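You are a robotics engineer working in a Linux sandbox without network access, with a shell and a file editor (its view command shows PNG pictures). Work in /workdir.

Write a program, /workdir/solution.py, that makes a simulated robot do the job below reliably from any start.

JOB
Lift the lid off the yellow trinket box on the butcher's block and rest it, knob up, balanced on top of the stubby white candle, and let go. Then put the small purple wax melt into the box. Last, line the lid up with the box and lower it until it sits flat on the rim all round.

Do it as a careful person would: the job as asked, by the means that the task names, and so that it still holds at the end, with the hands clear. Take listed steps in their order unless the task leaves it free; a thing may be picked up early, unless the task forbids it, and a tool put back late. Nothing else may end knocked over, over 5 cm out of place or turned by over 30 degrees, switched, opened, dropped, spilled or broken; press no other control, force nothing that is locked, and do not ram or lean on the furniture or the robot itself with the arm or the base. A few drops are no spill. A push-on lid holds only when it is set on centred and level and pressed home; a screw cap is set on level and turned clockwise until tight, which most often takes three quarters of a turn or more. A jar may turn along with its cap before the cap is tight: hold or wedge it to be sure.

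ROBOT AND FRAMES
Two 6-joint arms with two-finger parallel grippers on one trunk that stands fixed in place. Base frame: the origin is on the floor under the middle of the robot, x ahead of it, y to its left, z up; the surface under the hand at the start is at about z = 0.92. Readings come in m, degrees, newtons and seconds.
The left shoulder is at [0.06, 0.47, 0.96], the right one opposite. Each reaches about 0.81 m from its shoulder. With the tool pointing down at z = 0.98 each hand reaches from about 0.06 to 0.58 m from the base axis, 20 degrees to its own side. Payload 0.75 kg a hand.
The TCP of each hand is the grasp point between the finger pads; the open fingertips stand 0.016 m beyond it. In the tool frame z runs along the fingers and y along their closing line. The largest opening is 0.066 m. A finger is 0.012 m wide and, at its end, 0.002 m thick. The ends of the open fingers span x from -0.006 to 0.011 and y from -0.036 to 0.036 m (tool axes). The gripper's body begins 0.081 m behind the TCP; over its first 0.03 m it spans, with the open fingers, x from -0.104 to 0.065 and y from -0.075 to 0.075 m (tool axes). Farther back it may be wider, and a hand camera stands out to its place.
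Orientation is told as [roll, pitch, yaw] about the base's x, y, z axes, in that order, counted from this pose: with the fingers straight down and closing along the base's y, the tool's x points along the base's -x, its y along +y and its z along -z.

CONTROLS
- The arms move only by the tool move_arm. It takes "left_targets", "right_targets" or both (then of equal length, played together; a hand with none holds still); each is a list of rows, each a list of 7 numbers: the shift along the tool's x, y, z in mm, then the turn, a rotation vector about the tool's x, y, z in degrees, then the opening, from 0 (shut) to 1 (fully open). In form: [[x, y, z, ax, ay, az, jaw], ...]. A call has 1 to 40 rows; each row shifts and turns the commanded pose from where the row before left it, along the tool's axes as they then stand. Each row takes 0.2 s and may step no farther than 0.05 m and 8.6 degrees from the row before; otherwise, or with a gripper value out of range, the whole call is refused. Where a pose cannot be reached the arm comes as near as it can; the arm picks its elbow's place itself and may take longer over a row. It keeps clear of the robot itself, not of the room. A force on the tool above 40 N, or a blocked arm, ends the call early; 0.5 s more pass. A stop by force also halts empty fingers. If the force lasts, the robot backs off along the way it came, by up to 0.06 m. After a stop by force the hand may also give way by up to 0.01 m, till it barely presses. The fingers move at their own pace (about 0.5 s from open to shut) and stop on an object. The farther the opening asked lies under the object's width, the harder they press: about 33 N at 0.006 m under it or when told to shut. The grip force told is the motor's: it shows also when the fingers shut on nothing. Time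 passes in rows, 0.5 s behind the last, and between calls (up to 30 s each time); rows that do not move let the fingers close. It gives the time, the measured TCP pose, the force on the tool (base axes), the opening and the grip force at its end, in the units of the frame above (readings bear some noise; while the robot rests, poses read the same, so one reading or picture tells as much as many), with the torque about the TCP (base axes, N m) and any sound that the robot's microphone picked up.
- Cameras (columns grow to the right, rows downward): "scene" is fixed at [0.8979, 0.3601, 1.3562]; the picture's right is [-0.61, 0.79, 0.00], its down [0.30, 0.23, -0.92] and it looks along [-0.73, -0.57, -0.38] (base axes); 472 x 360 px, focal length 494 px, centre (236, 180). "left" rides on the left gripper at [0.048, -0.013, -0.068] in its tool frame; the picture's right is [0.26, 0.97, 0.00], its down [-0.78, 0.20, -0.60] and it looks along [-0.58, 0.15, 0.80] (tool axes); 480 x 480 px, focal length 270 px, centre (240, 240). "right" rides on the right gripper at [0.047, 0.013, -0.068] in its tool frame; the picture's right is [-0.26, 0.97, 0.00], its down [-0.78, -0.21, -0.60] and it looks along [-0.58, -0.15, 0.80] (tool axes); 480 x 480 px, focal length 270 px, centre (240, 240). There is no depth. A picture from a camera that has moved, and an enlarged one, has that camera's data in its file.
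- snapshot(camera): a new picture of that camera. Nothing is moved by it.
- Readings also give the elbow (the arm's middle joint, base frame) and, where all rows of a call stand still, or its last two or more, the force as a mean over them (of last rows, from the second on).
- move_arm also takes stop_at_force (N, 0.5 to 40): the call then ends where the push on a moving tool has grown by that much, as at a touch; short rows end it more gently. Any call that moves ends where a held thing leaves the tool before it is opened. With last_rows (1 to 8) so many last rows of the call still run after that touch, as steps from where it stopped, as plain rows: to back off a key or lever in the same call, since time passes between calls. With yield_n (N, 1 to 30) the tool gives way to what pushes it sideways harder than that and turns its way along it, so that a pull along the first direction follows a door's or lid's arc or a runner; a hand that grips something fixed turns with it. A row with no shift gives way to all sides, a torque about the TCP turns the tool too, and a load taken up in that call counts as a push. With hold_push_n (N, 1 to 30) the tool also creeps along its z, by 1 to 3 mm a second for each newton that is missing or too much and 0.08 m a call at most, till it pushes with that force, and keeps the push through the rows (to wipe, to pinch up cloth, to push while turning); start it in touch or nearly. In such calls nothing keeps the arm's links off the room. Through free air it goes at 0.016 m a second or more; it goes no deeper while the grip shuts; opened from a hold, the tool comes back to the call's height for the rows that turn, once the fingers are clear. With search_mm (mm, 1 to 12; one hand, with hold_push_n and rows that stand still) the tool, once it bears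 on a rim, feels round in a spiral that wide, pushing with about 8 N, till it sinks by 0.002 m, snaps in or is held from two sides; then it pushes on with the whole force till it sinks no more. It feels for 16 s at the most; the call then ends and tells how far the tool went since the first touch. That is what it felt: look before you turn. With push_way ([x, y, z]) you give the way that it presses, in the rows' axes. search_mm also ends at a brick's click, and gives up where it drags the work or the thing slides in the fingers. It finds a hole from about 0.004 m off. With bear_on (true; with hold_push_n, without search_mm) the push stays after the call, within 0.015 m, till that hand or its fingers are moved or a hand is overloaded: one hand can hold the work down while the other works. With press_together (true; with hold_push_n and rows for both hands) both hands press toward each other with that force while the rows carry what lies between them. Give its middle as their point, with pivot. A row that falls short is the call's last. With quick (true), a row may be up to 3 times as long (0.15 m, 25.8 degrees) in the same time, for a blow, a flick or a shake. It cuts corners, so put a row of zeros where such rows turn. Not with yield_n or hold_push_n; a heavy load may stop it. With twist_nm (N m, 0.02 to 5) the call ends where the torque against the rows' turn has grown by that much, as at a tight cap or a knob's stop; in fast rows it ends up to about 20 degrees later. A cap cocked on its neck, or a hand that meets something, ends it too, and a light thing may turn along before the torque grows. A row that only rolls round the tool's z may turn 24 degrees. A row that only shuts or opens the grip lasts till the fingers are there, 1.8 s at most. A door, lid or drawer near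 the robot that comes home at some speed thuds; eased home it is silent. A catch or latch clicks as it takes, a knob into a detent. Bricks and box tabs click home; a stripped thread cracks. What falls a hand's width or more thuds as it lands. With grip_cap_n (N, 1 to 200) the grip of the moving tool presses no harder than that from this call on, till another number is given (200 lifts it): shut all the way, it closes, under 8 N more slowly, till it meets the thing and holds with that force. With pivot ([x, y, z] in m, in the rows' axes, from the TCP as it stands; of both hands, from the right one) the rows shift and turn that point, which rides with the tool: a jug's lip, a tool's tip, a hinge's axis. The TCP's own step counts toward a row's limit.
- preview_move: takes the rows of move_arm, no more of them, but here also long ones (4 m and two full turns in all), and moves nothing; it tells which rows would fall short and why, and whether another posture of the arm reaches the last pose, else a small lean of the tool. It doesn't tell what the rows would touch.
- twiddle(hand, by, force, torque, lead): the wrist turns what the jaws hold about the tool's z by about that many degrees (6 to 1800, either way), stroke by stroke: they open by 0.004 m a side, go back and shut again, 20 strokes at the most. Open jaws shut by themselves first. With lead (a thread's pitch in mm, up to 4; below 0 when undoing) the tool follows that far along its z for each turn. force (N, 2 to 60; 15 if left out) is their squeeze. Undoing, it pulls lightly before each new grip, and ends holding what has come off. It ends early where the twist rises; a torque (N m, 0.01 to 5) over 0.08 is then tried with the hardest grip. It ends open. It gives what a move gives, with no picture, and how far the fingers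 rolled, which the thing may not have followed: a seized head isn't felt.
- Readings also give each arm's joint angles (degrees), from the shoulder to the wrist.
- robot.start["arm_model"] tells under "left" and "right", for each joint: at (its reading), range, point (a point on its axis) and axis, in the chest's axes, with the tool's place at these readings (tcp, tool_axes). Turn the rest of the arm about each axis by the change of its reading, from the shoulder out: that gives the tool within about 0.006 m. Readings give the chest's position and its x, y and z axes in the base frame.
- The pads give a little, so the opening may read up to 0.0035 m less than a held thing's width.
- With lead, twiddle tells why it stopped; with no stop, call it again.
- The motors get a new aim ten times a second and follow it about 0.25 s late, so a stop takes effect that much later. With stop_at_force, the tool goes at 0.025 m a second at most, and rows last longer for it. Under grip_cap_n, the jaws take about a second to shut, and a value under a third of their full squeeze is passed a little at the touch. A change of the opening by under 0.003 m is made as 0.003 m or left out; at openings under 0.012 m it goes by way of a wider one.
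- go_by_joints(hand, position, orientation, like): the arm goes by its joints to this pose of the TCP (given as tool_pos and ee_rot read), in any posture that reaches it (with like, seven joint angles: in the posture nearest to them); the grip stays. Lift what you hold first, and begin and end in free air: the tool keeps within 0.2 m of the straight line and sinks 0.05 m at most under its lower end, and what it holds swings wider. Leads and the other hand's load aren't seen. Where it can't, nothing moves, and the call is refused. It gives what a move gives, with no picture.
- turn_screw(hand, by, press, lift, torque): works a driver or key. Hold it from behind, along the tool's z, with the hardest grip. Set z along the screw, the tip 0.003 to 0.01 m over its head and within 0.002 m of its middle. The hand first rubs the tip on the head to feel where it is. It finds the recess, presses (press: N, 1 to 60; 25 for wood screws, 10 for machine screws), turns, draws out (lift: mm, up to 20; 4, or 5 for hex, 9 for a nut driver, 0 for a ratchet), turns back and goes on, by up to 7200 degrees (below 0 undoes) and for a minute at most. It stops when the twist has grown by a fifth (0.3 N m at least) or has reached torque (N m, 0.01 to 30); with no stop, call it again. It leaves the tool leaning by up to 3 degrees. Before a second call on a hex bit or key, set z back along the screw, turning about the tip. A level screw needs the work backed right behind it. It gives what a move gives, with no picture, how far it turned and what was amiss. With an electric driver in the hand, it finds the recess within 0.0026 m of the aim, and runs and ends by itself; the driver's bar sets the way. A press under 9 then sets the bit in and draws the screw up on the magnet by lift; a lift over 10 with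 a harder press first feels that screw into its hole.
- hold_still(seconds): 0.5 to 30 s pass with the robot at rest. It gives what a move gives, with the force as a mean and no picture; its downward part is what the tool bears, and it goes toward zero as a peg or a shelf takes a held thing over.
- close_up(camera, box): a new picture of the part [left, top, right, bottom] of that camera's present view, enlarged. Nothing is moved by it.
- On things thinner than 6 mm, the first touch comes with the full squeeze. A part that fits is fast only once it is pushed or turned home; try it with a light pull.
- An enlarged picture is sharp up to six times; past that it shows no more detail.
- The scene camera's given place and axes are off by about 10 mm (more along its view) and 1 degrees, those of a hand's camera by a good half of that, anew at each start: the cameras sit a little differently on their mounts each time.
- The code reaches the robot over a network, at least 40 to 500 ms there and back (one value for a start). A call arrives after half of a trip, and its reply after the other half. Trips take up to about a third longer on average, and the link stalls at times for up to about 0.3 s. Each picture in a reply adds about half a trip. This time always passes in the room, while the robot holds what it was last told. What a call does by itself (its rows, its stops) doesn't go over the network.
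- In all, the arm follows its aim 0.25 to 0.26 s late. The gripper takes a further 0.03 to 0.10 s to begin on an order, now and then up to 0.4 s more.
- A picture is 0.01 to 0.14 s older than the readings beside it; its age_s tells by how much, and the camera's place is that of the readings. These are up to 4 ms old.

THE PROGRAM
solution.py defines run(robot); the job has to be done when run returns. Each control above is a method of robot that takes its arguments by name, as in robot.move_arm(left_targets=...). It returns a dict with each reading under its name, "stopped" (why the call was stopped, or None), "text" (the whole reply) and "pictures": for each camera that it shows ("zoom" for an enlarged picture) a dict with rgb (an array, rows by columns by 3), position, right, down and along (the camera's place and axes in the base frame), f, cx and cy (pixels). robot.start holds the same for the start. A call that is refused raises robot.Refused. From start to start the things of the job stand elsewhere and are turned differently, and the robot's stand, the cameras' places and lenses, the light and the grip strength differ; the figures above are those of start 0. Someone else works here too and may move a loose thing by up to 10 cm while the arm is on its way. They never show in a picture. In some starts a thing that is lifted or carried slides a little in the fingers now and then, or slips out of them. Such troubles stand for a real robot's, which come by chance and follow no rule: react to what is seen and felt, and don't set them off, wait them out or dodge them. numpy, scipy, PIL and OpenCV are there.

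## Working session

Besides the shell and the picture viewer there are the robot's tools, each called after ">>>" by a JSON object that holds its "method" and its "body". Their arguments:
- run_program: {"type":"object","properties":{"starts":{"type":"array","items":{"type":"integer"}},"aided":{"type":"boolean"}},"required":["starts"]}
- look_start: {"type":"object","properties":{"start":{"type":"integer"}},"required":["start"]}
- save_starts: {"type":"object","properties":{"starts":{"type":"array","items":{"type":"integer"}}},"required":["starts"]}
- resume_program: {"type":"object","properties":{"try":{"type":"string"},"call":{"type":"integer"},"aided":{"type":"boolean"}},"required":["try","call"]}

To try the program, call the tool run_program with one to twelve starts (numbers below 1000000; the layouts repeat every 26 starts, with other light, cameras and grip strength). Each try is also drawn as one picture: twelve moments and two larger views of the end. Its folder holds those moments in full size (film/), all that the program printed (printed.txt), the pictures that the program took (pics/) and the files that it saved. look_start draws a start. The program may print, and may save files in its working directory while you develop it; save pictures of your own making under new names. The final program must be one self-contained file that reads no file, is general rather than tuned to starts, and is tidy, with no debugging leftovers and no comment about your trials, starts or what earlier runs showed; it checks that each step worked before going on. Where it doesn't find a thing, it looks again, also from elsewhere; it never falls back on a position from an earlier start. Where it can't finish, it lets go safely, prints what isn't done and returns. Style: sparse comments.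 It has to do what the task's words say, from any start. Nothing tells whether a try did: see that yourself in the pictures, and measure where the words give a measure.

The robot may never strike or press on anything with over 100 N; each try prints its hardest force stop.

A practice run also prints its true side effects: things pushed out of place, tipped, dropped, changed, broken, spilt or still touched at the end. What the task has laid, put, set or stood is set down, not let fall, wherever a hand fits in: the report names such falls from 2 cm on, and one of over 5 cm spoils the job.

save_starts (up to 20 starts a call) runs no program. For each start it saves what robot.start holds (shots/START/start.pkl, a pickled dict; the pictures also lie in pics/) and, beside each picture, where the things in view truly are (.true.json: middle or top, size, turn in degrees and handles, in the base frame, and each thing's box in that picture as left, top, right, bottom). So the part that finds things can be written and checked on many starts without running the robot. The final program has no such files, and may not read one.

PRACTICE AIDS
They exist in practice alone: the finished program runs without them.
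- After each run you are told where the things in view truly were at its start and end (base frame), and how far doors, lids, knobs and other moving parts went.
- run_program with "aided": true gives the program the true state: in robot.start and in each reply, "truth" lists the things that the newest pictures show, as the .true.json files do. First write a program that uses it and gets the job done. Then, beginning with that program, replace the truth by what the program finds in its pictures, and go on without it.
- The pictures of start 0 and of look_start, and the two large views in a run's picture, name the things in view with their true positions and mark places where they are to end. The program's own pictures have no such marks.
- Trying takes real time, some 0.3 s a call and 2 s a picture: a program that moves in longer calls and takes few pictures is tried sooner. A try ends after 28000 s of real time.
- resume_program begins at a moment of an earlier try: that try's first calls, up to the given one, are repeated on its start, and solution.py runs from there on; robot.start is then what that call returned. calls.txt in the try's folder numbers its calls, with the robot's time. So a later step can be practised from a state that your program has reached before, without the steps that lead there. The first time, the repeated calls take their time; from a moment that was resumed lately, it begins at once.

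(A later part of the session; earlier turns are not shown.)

```bash
cd /workdir && sed -n 900,1369p solution.py
```

```text
    def rests(self, thing, base):
        T = inv(base.T) @ thing.T
        if base is self.candle:
            return norm(T[:2, 3]) < 8 * MM and abs(T[2, 3] - CANDLE.high) < 3 * MM and tilt_of(T) < 3 * DEG
        if thing is self.melt:
            return BOX.sideways(T[:3, 3]) < -12 * MM and T[2, 3] < BOX_FLOOR + 8 * MM
        return (norm(T[:2, 3]) < 2.6 * MM and abs(T[2, 3] - LID_SEAT) < 2 * MM and tilt_of(T) < 1.3 * DEG
                and abs(wrap(yaw_of(T), np.pi)) < 2 * DEG)

    def seen_at(self, thing, T):
        if thing.carrier in self.arms:
            return thing.put(T, thing.carrier)
        thing.put(T)
        for base in {self.lid: (self.box, self.candle), self.melt: (self.box,)}.get(thing, ()):
            if base.T is not None and self.rests(thing, base):
                thing.put(T, base)

    def forget(self, thing):
        if self.lid.carrier is thing:
            self.lid.put(self.lid.T)
        thing.last = thing.T
        thing.put(None)

    def misgivings(self, T):
        """A cost for tool poses near those at which something has gone wrong."""
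        return 2 * sum(norm(off[:3]) < 0.06 and norm(off[3:]) < 20 * DEG for off in (gap(T, U) for U in self.shunned))

    def route(self, arm, goal):
        """The poses that lead up, and those that lead across, clear of the things, and down to the goal."""
        start, solids = arm.T, self.solids(arm.load)
        lowest = max(start[2, 3], goal[2, 3]) if arm.load and not self.missing() else CRUISE
        limit = max(LONG, arm.bends(start)[2], arm.bends(goal)[2])

        def leg(A, B, step):
            return [arm.within_reach(T, limit) for T in between(A, B, step * MM, 5 * DEG)]

        for height in lowest + np.arange(0, 0.26, 0.005):
            A, B = (lifted(T, max(0, height - T[2, 3])) for T in (start, goal))
            across = leg(A, B, 16 if arm.load else 28)
            paths = (arm.points(T) for T in leg(A, A, 1) + across)
            if all(min(clearance(points, solids), points[:, 2].min() - TABLE) > 20 * MM for points in paths):
                break
        up = leg(start, A, 12) if norm(gap(start, A)) > MM else []
        return up, across + (across[-1:] + leg(B, goal, 10) if norm(gap(B, goal)) > MM else [])

    def travel(self, arm, goal, width=None):
        other = self.other(arm)
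        up, onward = self.route(arm, goal)
        swept = np.vstack([arm.points(T) for T in onward])
        if goal is not arm.home and cKDTree(other.points(other.T)).query(swept)[0].min() < 0.055:
            yielding = arm if other.load else other
            self.travel(yielding, yielding.home)
            up, onward = self.route(arm, goal)
        if up:
            arm.follow(up)
        if width is not None:
            arm.jaw = float(width / OPENING)
        arm.follow(onward)

    def wander(self, arm, goal):
        """Travel to a pose that need not be reached."""
        with suppress(Setback):
            self.travel(arm, goal, None if arm.load else OPENING)

    def view(self, camera, picture):
        return View(self.rig, camera, picture, {arm.side: (arm.q, arm.width) for arm in self.arms})

    def snapshot(self, camera):
        return self.view(camera, self.robot.snapshot(camera=camera)["pictures"][camera])

    def close_up(self, camera, point, size):
        """An enlarged view of that much room round the point, if the camera has it in sight."""
        lens = self.lenses[camera]
        eye = self.rig.eye(camera, self.arms[SIDES.index(camera)].q) if camera in SIDES else lens.T
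        local = apply(inv(eye), point)
        centre = local[:2] / max(local[2], 1e-3) * lens.f + lens.centre
        if not lens.inside(centre, -20):
            return []
        half = np.clip(size / 2 / local[2] * lens.f / lens.size[0], 1 / 12, 0.5) * lens.size
        centre = np.clip(centre, half, lens.size - half)
        box = np.r_[centre - half, centre + half].round().astype(int).tolist()
        return [self.view(camera, self.robot.close_up(camera=camera, box=box)["pictures"]["zoom"])]

    def learn(self, views, widths=(15, 6, 3, 2)):
        """Refine the calibration with these views; return those whose pose it vouches for."""
        for view in views:
            self.rig.add(view)
        self.rig.solve(widths)
        return [view for view in views if (view.support if view.camera in SIDES else self.rig.support("scene")) > 25]

    def viewpoint(self, arm, point, slopes, busy):
        """A pose from which this hand's camera sees the point, clear of the other arm at the poses `busy`."""
        other = self.other(arm)
        taken = cKDTree(np.vstack([other.points(T) for T in busy]))
        hiders = arm_solids(other.chain, busy[-1], other.width) + [
            (solid, T) for solid, T in self.solids(other.load) if norm(T[:2, 3] - point[:2]) > 0.05]
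        spots = point + np.array(corners((-30, 0, 30), (-30, 0, 30), [5])) * MM
        best = (np.inf, arm.home)
        for distance, slope, swing in product((0.27, 0.33, 0.4, 0.5), slopes, (0, 18, -18, 36, -36)):
            heading = arm.chain.bearing(point) + swing * DEG
            eye = point - distance * direction(heading, -slope * DEG)
            T = tool_pose(eye, heading, (78 - slope) * DEG) @ standing(*-self.rig.mount[arm.side][:3, 3])
            cost = arm.strain(T) + self.misgivings(T) + distance / 0.08 + abs(slope - slopes[0]) / 20
            if cost < best[0] and T[2, 3] > CRUISE:
                points = arm.points(T)
                if taken.query(points)[0].min() > 0.075 and clearance(points, self.solids()) > 35 * MM:
                    cost += 5 * (1 - visible(eye, spots, hiders, yellow).mean())
                    best = min(best, (cost, T), key=lambda item: item[0])
        return best[1]

    def post_watcher(self, arm, point, goal):
        """Bring the other hand to where its camera sees this one work at that point."""
        watcher = self.other(arm)
        busy = [arm.T] + self.route(arm, lifted(goal, HOVER))[1][::2] + [goal]
        self.travel(watcher, self.viewpoint(watcher, point, (30, 38, 46, 22, 15), busy), OPENING)

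    def look_over(self, spot):
        views = []
        for arm in self.arms:
            if not arm.load:
                self.wander(arm, self.viewpoint(arm, spot, (62, 52, 42, 32, 22), [self.other(arm).T]))
            views.append(self.snapshot(arm.side))
        return self.learn(views + self.close_up("scene", spot, 0.4))

    def survey(self):
        views = [self.lenses[side] for side in SIDES]
        for arm in self.arms:
            self.wander(arm, arm.home)
        views += self.close_up("scene", MIDDLE, 0.4)
        for arm, k in zip(self.arms, (1, -1)):
            for swing, radius, z, lean, turn in SURVEY:
                self.wander(arm, arm.outlook(swing * k, radius, z, lean, turn * k))
                views.append(self.snapshot(arm.side))
            views += self.close_up("scene", MIDDLE + [-0.05, -0.12 * k, 0], 0.35)
            self.wander(arm, arm.home)
        views = self.learn(views, (300, 100, 30, 10, 5, 3, 2, 2, 2))
        if min(self.rig.support(side) for side in SIDES) < 200:
            raise GiveUp("the hand cameras could not be calibrated on the table")
        self.clutter = clutter_map(views)
        self.seek(views)
        self.find(views)

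    def search(self, thing, views, heights):
        """The best sure fit of the thing anywhere on the table, or None."""
        freedom = np.where(thing.freedom > MM, np.r_[[30 * MM] * 3, [25 * DEG] * 3], thing.freedom)
        others, levels, fits = self.solids(thing), TABLE + np.array(heights), []
        places = [T for T in [thing.last] + [other.T for other in self.things] if T is not None]
        hunches = [standing(*T[:2, 3], level, yaw_of(T)) for T in places for level in levels]
        for guess in candidates(thing, views, others, levels) + hunches:
            fit = Fit(thing.parts, guess, views, others, freedom, 14)
            if fit.quality > FOUND and fit.cover > 20:
                fits.append(fit)
            if fits and fit.quality > 0.8:
                break
        return max(fits, key=lambda fit: fit.quality, default=None)

    def seek(self, views):
        """Search these views for every thing whose place is not known."""
        if self.box.T is None and self.lid.T is None:
            fit = self.search(Thing("closed box", [BOX] + lid_parts(LID_SEAT / MM), (4, 4, 0, 0, 0, 4)), views, [0])
            if fit:
                self.box.put(fit.T)
                self.lid.put(lifted(fit.T, LID_SEAT), self.box)
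        for thing, heights in ((self.box, [0]), (self.candle, [0]), (self.melt, [0, BOX_FLOOR]),
                               (self.lid, [0, 20 * MM, LID_SEAT, CANDLE.high])):
            fit = self.search(thing, views, heights) if thing.local is None else None
            if fit:
                self.seen_at(thing, fit.T)

    def find(self, views):
        """Look from ever new viewpoints until every thing's place is known."""
        lost = [thing.last[:3, 3] for thing in self.missing() if thing.last is not None]
        around = [(0, 0), (0.02, -0.14), (0.02, 0.14), (-0.13, 0), (0.13, 0)]
        spots = [np.r_[centre[:2] + shift, TABLE] for centre in lost[:1] + [MIDDLE] for shift in around]
        while self.missing() or not views:
            if not spots:
                raise GiveUp("cannot find the " + " or the ".join(t.name for t in self.missing() or self.things))
            fresh = self.look_over(spots.pop(0))
            if fresh:
                views = views[-9:] + fresh
                self.seek(views)
                self.measure(fresh, [])
        self.seen_at(self.lid, self.lid.T)

    def track(self, thing, views, freedom):
        """The fit at the expected pose, unless one farther off is clearly better."""
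        others = self.solids(thing)
        near = Fit(thing.parts, thing.T, views, others, freedom, 2.5)
        if near.quality > 0.7 or near.cover < 3:
            return near
        far = Fit(thing.parts, thing.T, views, others, freedom, 14)
        return far if far.quality > max(near.quality + 0.1, SURE) else near

    def measure(self, views, needed):
        """Measure the needed things afresh; return those, and any others in plain sight, that are not there."""
        astray = []
        for thing in sorted(self.things, key=lambda thing: thing.carrier not in self.arms):
            if thing.T is None or (thing.carrier in self.arms and thing not in needed):
                continue
            fit = self.track(thing, views, thing.freedom)
            if fit.quality > SURE:
                if thing in needed or (fit.cover > 25 and norm(gap(fit.T, thing.T)[:3]) > 4 * MM):
                    self.seen_at(thing, fit.T)
            elif thing.carrier in self.arms:
                astray += [thing] if thing is self.lid else []
            elif thing in needed or (fit.absent and self.lid.T is not None and not thing.found_again):
                astray.append(thing)
                self.forget(thing)
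        return astray

    def check(self, arm, needed):
        point = np.mean([thing.centre for thing in needed], axis=0)
        views = self.close_up(self.other(arm).side, point, 0.22) + self.close_up("scene", point, 0.26)
        astray = self.measure([self.snapshot(arm.side)] + self.learn(views), needed)
        if astray and not self.leaving:
            raise Setback("not seen where it was expected: " + ", ".join(thing.name for thing in astray))

    def glance(self, arm, thing):
        """Measure a thing between the open fingers with that hand's own camera."""
        fit = self.track(thing, [self.snapshot(arm.side)], thing.freedom * [1, 1, 0.1, 0.1, 0.1, 0.1])
        if fit.quality > SURE:
            self.seen_at(thing, fit.T)
        elif fit.quality < DOUBTFUL:
            self.check(arm, [thing])


# ---------------------------------------------------------------- the job

Site = namedtuple("Site", "cost base T")
Plan = namedtuple("Plan", "cost thing arm grip site")

HEADINGS = range(-180, 180, 15)
LEANS = range(0, 56, 5)
AWKWARD, BLOCKED = 20, 100


@lru_cache(None)
def nests(melt, lean):
    """Poses of the melt in the box, with their costs, that leave room for fingers leaning so."""
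    held = np.vstack([apply(melt.grip(0, lean * DEG), finger_points(melt.release)), MELT.points])
    inner, found = BOX.core + BOX.radius - BOX.wall, []
    for heading, bank, drop in product(range(-180, 180, 10), (0, -10, 10, -20, 20), (0, 10)):
        T = standing(0, 0, BOX_FLOOR + drop * MM + MELT.radius * abs(np.sin(bank * DEG)), heading * DEG)
        T = T @ pose(rot([bank * DEG, 0, 0]), 0)
        points = apply(T, held)
        points = points[points[:, 2] < BOX.high + 2 * MM, :2]
        middle, room = (points.max(0) + points.min(0)) / 2, inner - np.ptp(points, axis=0) / 2
        for k in (0, -1, 1) if room.min() > 1.5 * MM else ():
            shift = [k * max(room[0] - 9 * MM, 0), 0] - middle
            found.append((abs(k) / 2 + (bank / 9) ** 2 + drop, heading, nudged(T, np.r_[shift, 0, 0, 0, 0])))
    return sorted(found, key=lambda item: item[0])


def spot_of(site):
    return site.base.T @ site.T if site.base else site.T


class Job(Bench):
    def effort(self, arm, T, width, solids):
        """What it costs to have the tool at that pose; inf if it cannot be done safely."""
        cost = arm.strain(T) + arm.strain(lifted(T, HOVER))
        if cost == np.inf:
            return cost
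        palm = apply(T, PALM_SKIN[arm.side])
        points = np.vstack([apply(T, finger_points(width)), palm])
        rooms = [clearance(points, [item]) / (6 * MM if item[0] is BOX else 20 * MM) for item in solids]
        rooms.append((palm[:, 2].min() - TABLE) / (20 * MM))
        return cost + self.misgivings(T) + sum(room ** -2 if room > 0.2 else np.inf for room in rooms)

    def plan(self, thing, start, sites, solids):
        """The best arm, grip and site for moving the thing; `sites` gives those that go with a grip."""
        known = {}

        def effort(arm, T, width):
            key = arm, (T.round(4) + 0.0).tobytes(), width
            if key not in known:
                known[key] = self.effort(arm, T, width, solids)
            return known[key]

        picks = [(0, arm, inv(thing.local)) for arm in self.arms if arm.load is thing and start is None]
        for arm, lean in product(self.arms, LEANS) if start is not None else ():
            grips = [thing.grip(heading * DEG, lean * DEG) for heading in HEADINGS]
            options = sorted(((effort(arm, start @ grip, thing.gape) + (lean / 30) ** 2, arm, grip) for grip in grips
                              if clearance(apply(grip, PALM_SKIN[arm.side]), thing.solids(np.eye(4))) > 8 * MM),
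                             key=lambda option: option[0])
            picks += options[:1] if thing is self.melt else options
        best = Plan(np.inf, thing, None, None, None)
        for first, arm, grip in sorted(picks, key=lambda option: option[0]):
            for site in sites(arm, grip) if first < best.cost else ():
                if first + site.cost < best.cost:
                    total = first + site.cost + effort(arm, spot_of(site) @ grip, thing.release)
                    if total < best.cost:
                        best = Plan(total, thing, arm, grip, site)
        return best

    def sites_in_box(self, arm, grip):
        facing = standing(0, 0, 0, np.pi / 2 - np.arctan2(grip[1, 1], grip[0, 1]))
        toward = (arm.chain.bearing(self.box.centre) - yaw_of(self.box.T)) / DEG
        return [Site(cost, self.box, T @ facing) for cost, heading, T in nests(self.melt, round(lean_of(grip) / DEG))
                if abs(wrap(heading - toward, 360)) < 75]

    def crowding(self, thing, T, margin, low, high):
        """How much of the thing's footprint lies over clutter between those heights."""
        local = np.array(corners(range(-90, 91, 4), range(-60, 61, 4), [0])) * MM
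        local = local[thing.body.sideways(local) < margin]
        heights = sample(self.clutter, (apply(T, local)[None, :, :2] - AREA[0]) / (2 * MM))
        return ramp(heights, low, high).mean()

    def sites_on_candle(self):
        """Each turn of the lid costs by what it overhangs and by how it hinders the wax melt's way."""
        sites = []
        for yaw in np.radians(range(0, 180, 15)):
            site = Site(0, self.candle, standing(0, 0, CANDLE.high, yaw + yaw_of(self.box.T)))
            solids = self.solids(self.lid, self.melt) + self.lid.solids(spot_of(site))
            cost = min(self.plan(self.melt, self.melt.T, self.sites_in_box, solids).cost, BLOCKED)
            cost += 40 * self.crowding(self.lid, spot_of(site), 15 * MM, 0.04, 0.08)
            sites += [Site(cost, self.candle, site.T @ standing(0, 0, 0, turn)) for turn in (0, np.pi)]
        return sites

    def sites_on_table(self, thing, onward):
        """Free places; with `onward`, only those from which one of these sites can be reached."""
        free, solids = [], self.solids(thing)
        for x, y, yaw in product(np.arange(0.32, 0.6, 0.04), np.arange(-0.16, 0.25, 0.04), (0, np.pi / 2)):
            T = standing(x, y, TABLE, yaw)
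            if (yaw == 0 or thing is self.lid) and self.crowding(thing, T, 10 * MM, 0.01, 0.03) < 0.05:
                if clearance(apply(T, thing.body.skin(15 * MM)), solids) > 25 * MM:
                    free.append((max(norm(T[:3, 3] - arm.chain.shoulder) for arm in self.arms), T))
        sites = []
        for distance, T in sorted(free, key=lambda item: item[0])[:16]:
            cost = distance / 0.1 + (self.plan(thing, T, onward, solids).cost if onward else 0)
            turns = np.radians(HEADINGS if thing is self.melt else (0, 180))
            sites += [Site(cost, None, T @ standing(0, 0, 0, turn)) for turn in turns]
        return sites

    def choose(self, thing, base):
        """A plan to the base, else by way of a place on the table, else to turn the lid out of the way."""
        def fixed(sites):
            return lambda arm, grip: sites

        start, solids = None if thing.carrier in self.arms else thing.T, self.solids(thing)
        if base is None:
            sites = None
        elif base is self.candle:
            sites = fixed(self.sites_on_candle())
        elif thing is self.lid:
            sites = fixed([Site(0, base, standing(0, 0, LID_SEAT, turn)) for turn in (0, np.pi)])
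        else:
            sites = self.sites_in_box
        plan = self.plan(thing, start, sites or fixed([]), solids)
        if plan.cost > AWKWARD and (thing is self.melt or plan.arm is None):
            options = [plan, self.plan(thing, start, fixed(self.sites_on_table(thing, sites)), solids)]
            if thing is self.melt and start is not None:
                turn = self.plan(self.lid, self.lid.T, fixed(self.sites_on_candle()), self.solids(self.lid))
                options += [turn] if turn.cost < BLOCKED else []
            plan = min(options, key=lambda option: option.cost)
        if plan.arm is None:
            raise GiveUp(f"no safe way to move the {thing.name}")
        return plan

    def pick(self, arm, thing, grip):
        self.post_watcher(arm, thing.centre, thing.T @ grip)
        self.travel(arm, lifted(thing.T @ grip, HOVER), thing.gape)
        self.check(arm, [thing])
        for _ in range(3):
            goal = thing.T @ grip
            arm.lower(goal)
            self.glance(arm, thing)
            if norm(gap(goal, thing.T @ grip)[:2]) < 2 * MM:
                break
        arm.set_jaws(0)
        if not -6 * MM < arm.width - thing.width < 4 * MM:
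            self.forget(thing)
            raise Setback(f"the fingers closed to {arm.width / MM:.0f} mm on the {thing.name}")
        arm.load = thing
        thing.put(thing.T, arm)
        thing.local[1, 3] -= apply(thing.local, UP * thing.pinch)[1]
        arm.rise(LIFT)

    def place(self, arm, site):
        thing = arm.load
        needed = [thing, site.base] if site.base else [thing]

        def goal(height):
            return lifted(spot_of(site), height) @ inv(thing.local)

        hover = HOVER if thing is self.melt and site.base else LIFT
        self.post_watcher(arm, spot_of(site)[:3, 3] + UP * hover / 2, goal(0))
        self.travel(arm, goal(hover))
        self.check(arm, needed)
        for _ in range(4):
            aim = goal(8 * MM)
            arm.lower(aim)
            self.check(arm, needed)
            change = gap(aim, goal(8 * MM))
            if norm(change[:3]) < 2.5 * MM and norm(change[3:]) < 2 * DEG:
                break
        for _ in range(3 if thing is self.lid and site.base is self.box else 1):
            arm.lower(goal(6 * MM), 1.5 * MM)
            arm.touch_down(goal(0))
            if norm(gap(goal(0), arm.T)[:2]) < 1.2 * MM:
                break
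        level = TABLE + BOX_FLOOR if thing is self.melt and site.base else spot_of(site)[2, 3]
        arm.load = None
        thing.put(standing(*thing.T[:2, 3], level, yaw_of(thing.T)))
        arm.set_jaws(thing.release)
        arm.rise(HOVER)
        self.check(arm, needed)

    def recover(self):
        """After a setback: see what the hands hold, raise them, and find whatever has gone astray."""
        for arm in self.arms:
            arm.read(self.robot.hold_still(seconds=0.5))
            self.shunned.append(arm.T)
            if arm.load and arm.width < arm.load.width - 7 * MM:
                self.forget(arm.load)
                arm.load = None
            if not arm.load and arm.jaw == 0:
                arm.set_jaws(max(arm.width + 8 * MM, self.lid.release))
            if arm.T[2, 3] < CRUISE - 0.01:
                arm.rise(min(LIFT, CRUISE - arm.T[2, 3]))
        self.find([])

    def steps_left(self):
        steps = [(self.lid, self.candle, "rest the lid on the candle"),
                 (self.melt, self.box, "put the wax melt into the box"),
                 (self.lid, self.box, "close the box with its lid")]
        if self.melt.carrier is self.box:
            return steps[3 if self.lid.carrier is self.box else 2:]
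        return steps[self.lid.carrier is self.candle or self.melt.carrier in self.arms:]

    def work(self):
        upset = False
        for _ in range(16):
            try:
                if upset:
                    self.recover()
                    upset = False
                if not self.steps_left():
                    return
                plan = self.choose(*self.steps_left()[0][:2])
                if not plan.arm.load:
                    self.pick(plan.arm, plan.thing, plan.grip)
                self.place(plan.arm, plan.site)
            except Setback as setback:
                print(f"Setback: {setback}.")
                upset = True

    def withdraw(self):
        """Set down whatever is held and take both hands away."""
        self.leaving = True
        for arm in self.arms * 3:
            with suppress(Setback, GiveUp, self.robot.Refused):
                if arm.load:
                    self.place(arm, self.choose(arm.load, None).site)
        for arm in self.arms * 2:
            with suppress(self.robot.Refused):
                if norm(gap(arm.T, arm.home)[:3]) > 0.03:
                    self.wander(arm, arm.home)


def run(robot):
    job = Job(robot)
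    try:
        job.survey()
        job.work()
    except (GiveUp, Setback, robot.Refused, np.linalg.LinAlgError, cv2.error) as reason:
        print(f"Stopping: {reason}.")
    job.withdraw()
    steps = job.steps_left()
    print("Not done: " + "; ".join(step[2] for step in steps) if steps else "Done.")
```

```bash
cd /workdir && cp solution.py solution_clean_v3.py && md5sum solution.py && grep -n "open(\|pickle\|truth\|savefig\|imwrite" solution.py; echo "no file access above = ok"
```

```text
e5448fde28a439ce3604800ee19dce5e  solution.py
no file access above = ok
```

>>> {"method": "run_program", "body": {"starts": [141,142,143,144,145,146,147,148,149,150,151,152]}}

```text
start 141: the program ran to its end; ended at 232 s after 146 calls; force stops 0; side effects: none; picture: runs/024_start141/film.png
truly, at the start (base frame, m): trinket box lid middle [0.49, 0.03, 0.972], turned 0.0 degrees; stubby candle middle [0.457, 0.284, 0.962], turned -1.0 degrees; lavender wax melt middle [0.496, -0.093, 0.927], turned -64.0 degrees; yellow trinket box middle [0.49, 0.03, 0.94], turned 0.0 degrees
truly, at the end (base frame, m): trinket box lid middle [0.487, 0.03, 0.972], turned 1.0 degrees; stubby candle middle [0.457, 0.284, 0.963], turned -1.0 degrees; yellow trinket box middle [0.488, 0.031, 0.94], turned 0.0 degrees
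truly, parts that move: left block drawer slides from 0 (shut) to 343 (open) mm: 0 at the start, 0 to 0 on the way, 0 at the end
Done.

start 142: the program ran to its end; ended at 229 s after 153 calls; force stops 0; side effects: none; picture: runs/024_start142/film.png
truly, at the start (base frame, m): trinket box lid middle [0.49, 0.13, 0.972], turned 0.0 degrees; stubby candle middle [0.601, 0.269, 0.962], turned 106.0 degrees; lavender wax melt middle [0.278, -0.044, 0.927], turned 22.0 degrees; yellow trinket box middle [0.49, 0.13, 0.94], turned 0.0 degrees; dog figurine middle [0.684, 0.19, 0.966], turned 0.0 degrees; flapjack middle [0.674, 0.434, 0.937], turned -15.0 degrees
truly, at the end (base frame, m): trinket box lid middle [0.49, 0.131, 0.972], turned 0.0 degrees; stubby candle middle [0.601, 0.269, 0.963], turned 106.0 degrees; yellow trinket box middle [0.49, 0.13, 0.94], turned 0.0 degrees
truly, parts that move: left block drawer slides from 0 (shut) to 343 (open) mm: 0 at the start, 0 to 0 on the way, 0 at the end; espresso mode dial turns from 0 (shut) to 120 (open) degrees: 0 at the start, 0 to 0 on the way, 0 at the end; group lock lever turns from 0 (shut) to 80 (open) degrees: 0.3 at the start, 0.3 to 0.3 on the way, 0.3 at the end; scale cradle slides from -3 (shut) to 18 (open) mm: 0 at the start, 0 to 0 on the way, 0 at the end; scale needle turns from -80 (shut) to 420 (open) degrees: 0 at the start, 0 to 0 on the way, 0 at the end
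Setback: not seen where it was expected: wax melt.
Done.

start 143: the program ran to its end; ended at 213 s after 141 calls; force stops 0; side effects: none; picture: runs/024_start143/film.png
truly, at the start (base frame, m): trinket box lid middle [0.49, 0.03, 0.972], turned 0.0 degrees; stubby candle middle [0.594, 0.161, 0.962], turned -41.0 degrees; lavender wax melt middle [0.419, -0.081, 0.927], turned -62.0 degrees; yellow trinket box middle [0.49, 0.03, 0.94], turned 0.0 degrees
truly, at the end (base frame, m): trinket box lid middle [0.49, 0.031, 0.972], turned 1.0 degrees; stubby candle middle [0.594, 0.161, 0.963], turned -41.0 degrees; yellow trinket box middle [0.49, 0.03, 0.94], turned 0.0 degrees
truly, parts that move: left block drawer slides from 0 (shut) to 343 (open) mm: 0 at the start, 0 to 0 on the way, 0 at the end; espresso mode dial turns from 0 (shut) to 120 (open) degrees: 0 at the start, 0 to 0 on the way, 0 at the end; scale cradle slides from -3 (shut) to 18 (open) mm: 0 at the start, 0 to 0 on the way, 0 at the end; group lock lever turns from 0 (shut) to 80 (open) degrees: 0.3 at the start, 0.3 to 0.3 on the way, 0.3 at the end
Done.

start 144: the program ran to its end; ended at 216 s after 132 calls; force stops 0; side effects: none; picture: runs/024_start144/film.png
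truly, at the start (base frame, m): trinket box lid middle [0.54, 0.13, 0.972], turned 0.0 degrees; stubby candle middle [0.449, 0.364, 0.962], turned 13.0 degrees; lavender wax melt middle [0.355, -0.038, 0.927], turned 26.0 degrees; yellow trinket box middle [0.54, 0.13, 0.94], turned 0.0 degrees
truly, at the end (base frame, m): trinket box lid middle [0.54, 0.13, 0.972], turned 0.0 degrees; stubby candle middle [0.449, 0.364, 0.963], turned 13.0 degrees; yellow trinket box middle [0.539, 0.13, 0.94], turned 0.0 degrees
truly, parts that move: left block drawer slides from 0 (shut) to 343 (open) mm: 0 at the start, 0 to 0 on the way, 0 at the end
Done.

start 145: the program ran to its end; ended at 285 s after 148 calls; force stops 0; side effects: none; picture: runs/024_start145/film.png
truly, at the start (base frame, m): trinket box lid middle [0.49, 0.03, 0.972], turned 0.0 degrees; stubby candle middle [0.479, 0.264, 0.962], turned 98.0 degrees; lavender wax melt middle [0.478, -0.081, 0.927], turned 106.0 degrees; yellow trinket box middle [0.49, 0.03, 0.94], turned 0.0 degrees; dog figurine middle [0.684, 0.09, 0.966], turned 0.0 degrees
truly, at the end (base frame, m): trinket box lid middle [0.489, 0.03, 0.972], turned 0.0 degrees; stubby candle middle [0.479, 0.264, 0.963], turned 98.0 degrees; yellow trinket box middle [0.49, 0.03, 0.94], turned 0.0 degrees
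truly, parts that move: left block drawer slides from 0 (shut) to 343 (open) mm: 0 at the start, 0 to 0 on the way, 0 at the end
Done.

start 146: the program ran to its end; ended at 221 s after 149 calls; force stops 0; side effects: none; picture: runs/024_start146/film.png
truly, at the start (base frame, m): trinket box lid middle [0.49, 0.08, 0.972], turned 0.0 degrees; stubby candle middle [0.387, 0.191, 0.962], turned -79.0 degrees; lavender wax melt middle [0.343, 0.022, 0.927], turned 54.0 degrees; yellow trinket box middle [0.49, 0.08, 0.94], turned 0.0 degrees; dog figurine middle [0.684, 0.14, 0.966], turned 0.0 degrees
truly, at the end (base frame, m): trinket box lid middle [0.491, 0.08, 0.972], turned 0.0 degrees; stubby candle middle [0.387, 0.191, 0.963], turned -79.0 degrees; yellow trinket box middle [0.49, 0.08, 0.94], turned 0.0 degrees
truly, parts that move: left block drawer slides from 0 (shut) to 343 (open) mm: 0 at the start, 0 to 0 on the way, 0 at the end
Done.

start 147: the program ran to its end; ended at 212 s after 141 calls; force stops 0; side effects: none; picture: runs/024_start147/film.png
truly, at the start (base frame, m): trinket box lid middle [0.49, 0.03, 0.972], turned 0.0 degrees; stubby candle middle [0.592, 0.109, 0.962], turned 180.0 degrees; lavender wax melt middle [0.346, -0.131, 0.927], turned -101.0 degrees; yellow trinket box middle [0.49, 0.03, 0.94], turned 0.0 degrees
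truly, at the end (base frame, m): trinket box lid middle [0.491, 0.03, 0.972], turned 0.0 degrees; stubby candle middle [0.592, 0.109, 0.963], turned 180.0 degrees; yellow trinket box middle [0.49, 0.03, 0.94], turned 0.0 degrees
truly, parts that move: left block drawer slides from 0 (shut) to 343 (open) mm: 0 at the start, 0 to 0 on the way, 0 at the end; espresso mode dial turns from 0 (shut) to 120 (open) degrees: 0 at the start, 0 to 0 on the way, 0 at the end; group lock lever turns from 0 (shut) to 80 (open) degrees: 0.3 at the start, 0.3 to 0.3 on the way, 0.3 at the end; scale needle turns from -80 (shut) to 420 (open) degrees: 0 at the start, 0 to 0 on the way, 0 at the end
Done.

start 148: the program ran to its end; ended at 229 s after 135 calls; force stops 0; side effects: none; picture: runs/024_start148/film.png
truly, at the start (base frame, m): trinket box lid middle [0.49, 0.08, 0.972], turned 0.0 degrees; stubby candle middle [0.492, 0.197, 0.962], turned 78.0 degrees; lavender wax melt middle [0.316, 0.018, 0.927], turned -142.0 degrees; yellow trinket box middle [0.49, 0.08, 0.94], turned 0.0 degrees; dog figurine middle [0.684, 0.14, 0.966], turned 0.0 degrees
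truly, at the end (base frame, m): trinket box lid middle [0.491, 0.079, 0.972], turned 0.0 degrees; stubby candle middle [0.492, 0.197, 0.963], turned 78.0 degrees; yellow trinket box middle [0.49, 0.08, 0.94], turned 0.0 degrees
truly, parts that move: left block drawer slides from 0 (shut) to 343 (open) mm: 0 at the start, 0 to 0 on the way, 0 at the end
Done.

start 149: the program ran to its end; ended at 212 s after 138 calls; force stops 0; side effects: none; picture: runs/024_start149/film.png
truly, at the start (base frame, m): trinket box lid middle [0.49, 0.08, 0.972], turned 0.0 degrees; stubby candle middle [0.576, 0.229, 0.962], turned 32.0 degrees; lavender wax melt middle [0.311, 0.118, 0.927], turned -114.0 degrees; yellow trinket box middle [0.49, 0.08, 0.94], turned 0.0 degrees
truly, at the end (base frame, m): trinket box lid middle [0.491, 0.078, 0.972], turned 0.0 degrees; stubby candle middle [0.576, 0.229, 0.963], turned 32.0 degrees; yellow trinket box middle [0.49, 0.08, 0.94], turned 0.0 degrees
truly, parts that move: left block drawer slides from 0 (shut) to 343 (open) mm: 0 at the start, 0 to 0 on the way, 0 at the end; espresso mode dial turns from 0 (shut) to 120 (open) degrees: 0 at the start, 0 to 0 on the way, 0 at the end; scale cradle slides from -3 (shut) to 18 (open) mm: 0 at the start, 0 to 0 on the way, 0 at the end
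Done.

start 150: the program ran to its end; ended at 197 s after 129 calls; force stops 0; side effects: none; picture: runs/024_start150/film.png
truly, at the start (base frame, m): trinket box lid middle [0.54, 0.08, 0.972], turned 0.0 degrees; stubby candle middle [0.435, 0.207, 0.962], turned -35.0 degrees; lavender wax melt middle [0.415, -0.103, 0.927], turned 9.0 degrees; yellow trinket box middle [0.54, 0.08, 0.94], turned 0.0 degrees
truly, at the end (base frame, m): trinket box lid middle [0.54, 0.079, 0.972], turned 0.0 degrees; stubby candle middle [0.435, 0.207, 0.963], turned -35.0 degrees; yellow trinket box middle [0.54, 0.08, 0.94], turned 0.0 degrees
truly, parts that move: left block drawer slides from 0 (shut) to 343 (open) mm: 0 at the start, 0 to 0 on the way, 0 at the end
Done.

start 151: the program ran to its end; ended at 219 s after 149 calls; force stops 0; side effects: none; picture: runs/024_start151/film.png
truly, at the start (base frame, m): trinket box lid middle [0.49, 0.13, 0.972], turned 0.0 degrees; stubby candle middle [0.523, 0.319, 0.962], turned -84.0 degrees; lavender wax melt middle [0.44, 0.012, 0.927], turned 162.0 degrees; yellow trinket box middle [0.49, 0.13, 0.94], turned 0.0 degrees; dog figurine middle [0.684, 0.19, 0.966], turned 0.0 degrees
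truly, at the end (base frame, m): trinket box lid middle [0.49, 0.13, 0.972], turned 0.0 degrees; stubby candle middle [0.523, 0.319, 0.963], turned -84.0 degrees; yellow trinket box middle [0.49, 0.13, 0.94], turned 0.0 degrees
truly, parts that move: left block drawer slides from 0 (shut) to 343 (open) mm: 0 at the start, 0 to 0 on the way, 0 at the end
Setback: not seen where it was expected: wax melt.
Done.

start 152: the program ran to its end; ended at 232 s after 142 calls; force stops 0; side effects: none; picture: runs/024_start152/film.png
truly, at the start (base frame, m): trinket box lid middle [0.49, -0.07, 0.972], turned 0.0 degrees; stubby candle middle [0.434, 0.092, 0.962], turned 112.0 degrees; lavender wax melt middle [0.343, -0.08, 0.927], turned 130.0 degrees; yellow trinket box middle [0.49, -0.07, 0.94], turned 0.0 degrees
truly, at the end (base frame, m): trinket box lid middle [0.49, -0.071, 0.972], turned 1.0 degrees; stubby candle middle [0.434, 0.092, 0.963], turned 112.0 degrees; yellow trinket box middle [0.49, -0.07, 0.94], turned 0.0 degrees
Done.
```

View /workdir/runs/024_start142/film.png

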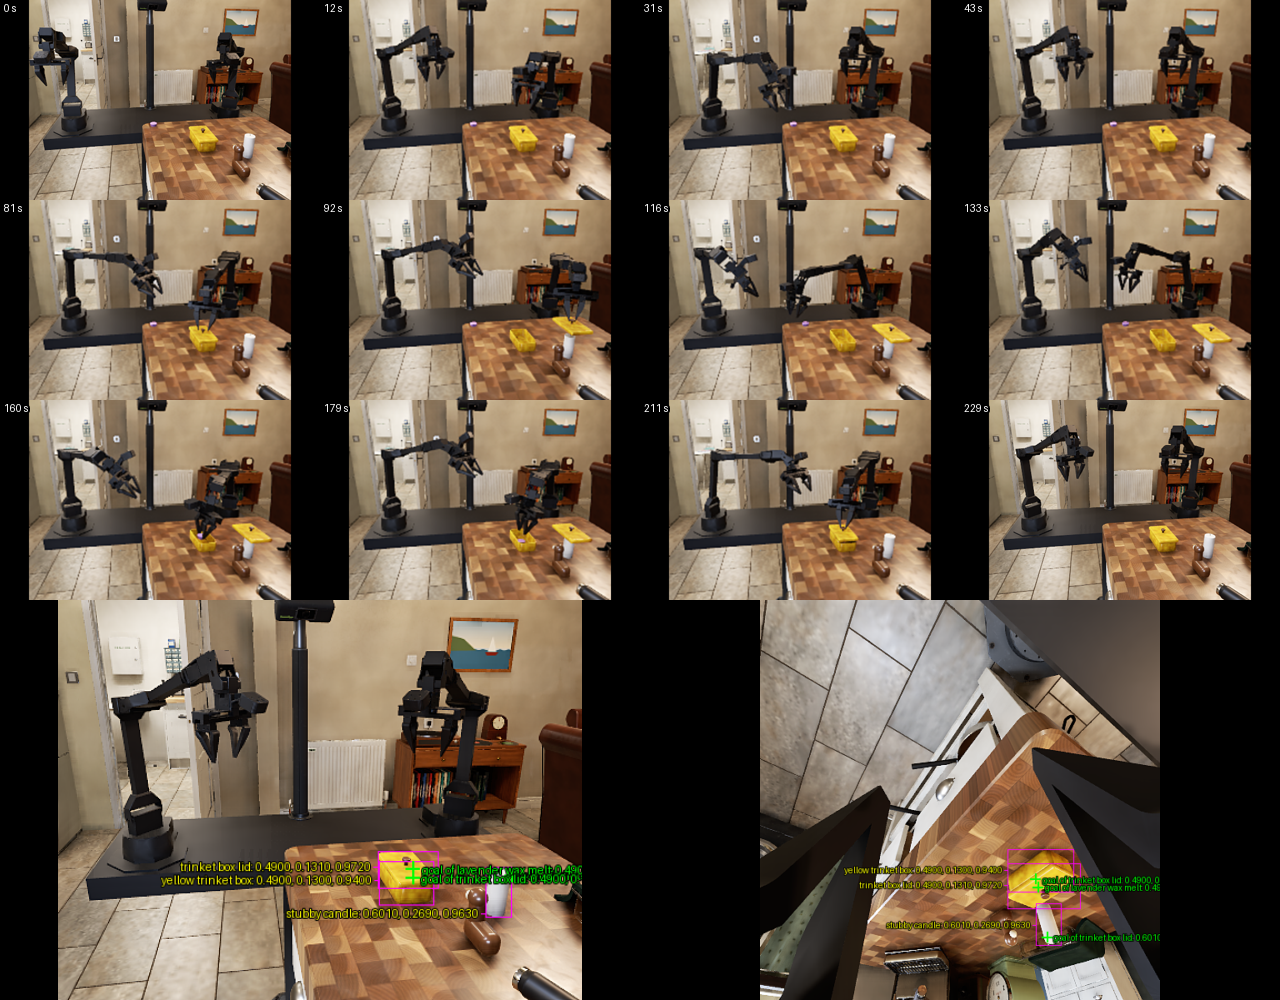

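```bash
cd /workdir && ls runs/024_start141 runs/024_start141/film; ls runs/024_start141/pics | grep png | tr '\n' ' '; echo; tail -n 75 runs/024_start141/calls.txt | cut -c1-150
```

```text
runs/024_start141:
calls.txt
film
film.png
pics
printed.txt
solution.py

runs/024_start141/film:
00_0s.png
01_20s.png
02_34s.png
03_69s.png
04_80s.png
05_101s.png
06_112s.png
07_137s.png
08_154s.png
09_182s.png
10_202s.png
11_232s.png
000_left.png 000_right.png 000_scene.png 004_zoom.png 006_left.png 008_left.png 011_left.png 013_left.png 016_left.png 018_left.png 019_zoom.png 023_right.png 025_right.png 028_right.png 030_right.png 033_right.png 035_right.png 036_zoom.png 042_zoom.png 043_zoom.png 044_left.png 051_left.png 060_zoom.png 061_zoom.png 062_left.png 068_zoom.png 069_zoom.png 070_left.png 077_zoom.png 078_zoom.png 079_left.png 084_zoom.png 085_zoom.png 086_right.png 092_right.png 100_zoom.png 101_zoom.png 102_right.png 113_zoom.png 114_zoom.png 115_right.png 128_zoom.png 129_zoom.png 130_right.png 135_zoom.png 136_zoom.png 137_left.png 142_left.png 149_zoom.png 151_zoom.png 152_left.png 158_zoom.png 159_zoom.png 160_left.png 167_zoom.png 168_zoom.png 169_left.png 
72 127.6 s move_arm
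73 128.8 s move_arm
74 130.1 s move_arm
75 130.3 s snapshot
76 131.3 s move_arm
77 133.1 s move_arm
78 135.0 s move_arm
79 137.4 s move_arm
80 139.3 s move_arm
81 142.6 s move_arm
82 142.8 s close_up
83 143.0 s close_up
84 143.3 s snapshot
85 146.4 s move_arm
86 147.9 s move_arm
87 149.2 s move_arm
88 150.4 s move_arm
89 151.7 s move_arm
90 153.0 s move_arm
91 154.2 s move_arm
92 155.5 s move_arm
93 155.7 s close_up
94 155.9 s close_up
95 156.2 s snapshot
96 158.9 s move_arm
97 160.2 s move_arm
98 161.5 s move_arm
99 162.7 s move_arm
100 164.0 s move_arm
101 165.3 s move_arm
102 166.6 s move_arm
103 167.5 s move_arm
104 169.2 s move_arm
105 171.5 s move_arm
106 171.7 s close_up
107 171.9 s close_up
108 172.2 s snapshot
109 176.9 s move_arm
110 179.6 s move_arm
111 181.7 s move_arm
112 181.9 s close_up
113 182.3 s close_up
114 182.5 s snapshot
115 185.7 s move_arm
116 187.2 s move_arm
117 188.5 s move_arm
118 189.8 s move_arm
119 190.0 s snapshot
120 191.0 s move_arm
121 192.2 s move_arm
122 194.1 s move_arm
123 196.8 s move_arm
124 202.3 s move_arm
125 202.5 s close_up
126 202.8 s close_up
127 203.0 s snapshot
128 206.0 s move_arm
129 207.3 s move_arm
130 208.6 s move_arm
131 209.9 s move_arm
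132 211.1 s move_arm
133 211.3 s close_up
134 211.6 s close_up
135 211.8 s snapshot
136 214.5 s move_arm
137 215.9 s move_arm
138 216.7 s move_arm
139 218.0 s move_arm
140 220.3 s move_arm
141 220.5 s close_up
142 220.8 s close_up
143 221.0 s snapshot
144 225.0 s move_arm
145 228.3 s move_arm
146 231.6 s move_arm
```

```bash
cd /workdir && cat > dev/sheet.py <<'EOF'
import sys, glob, os, json
import cv2, numpy as np
run = sys.argv[1]
rows = []
for d in sorted(glob.glob(f'runs/{run}_start*'), key=lambda p: int(p.split('start')[1])):
    names = sorted(os.path.basename(p) for p in glob.glob(d + '/pics/*.png'))
    kinds = [n.split('_')[1][:-4] for n in names]
    nums = [int(n.split('_')[0]) for n in names]
    checks = [i for i in range(2, len(names)) if kinds[i] != 'zoom' and kinds[i-1] == kinds[i-2] == 'zoom' and nums[i] - nums[i-2] <= 4]
    glances = [i for i in range(18, len(names)) if kinds[i] != 'zoom' and kinds[i-1] != 'zoom' and nums[i] - nums[i-1] > 2]
    last = glances[-1]
    before = [c for c in checks if c < last]
    melt, lidpick, end = before[-2], before[-1], checks[-1]
    tiles = []
    for i in (melt - 2, melt - 1, lidpick - 1, end - 2):
        im = cv2.imread(d + '/pics/' + names[i])
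        im = cv2.resize(im, (190, 170), interpolation=cv2.INTER_AREA)
        cv2.putText(im, d.split('start')[1] + ':' + names[i][:3], (2, 12), 0, 0.45, (0, 255, 0), 1)
        tiles.append(im)
    rows.append(np.hstack(tiles))
if len(rows) % 2: rows.append(rows[-1] * 0)
cv2.imwrite('sheet.png', np.vstack([np.hstack(rows[i:i+2]) for i in range(0, len(rows), 2)]))
EOF
python dev/sheet.py 024
```

```text
(no output)
```

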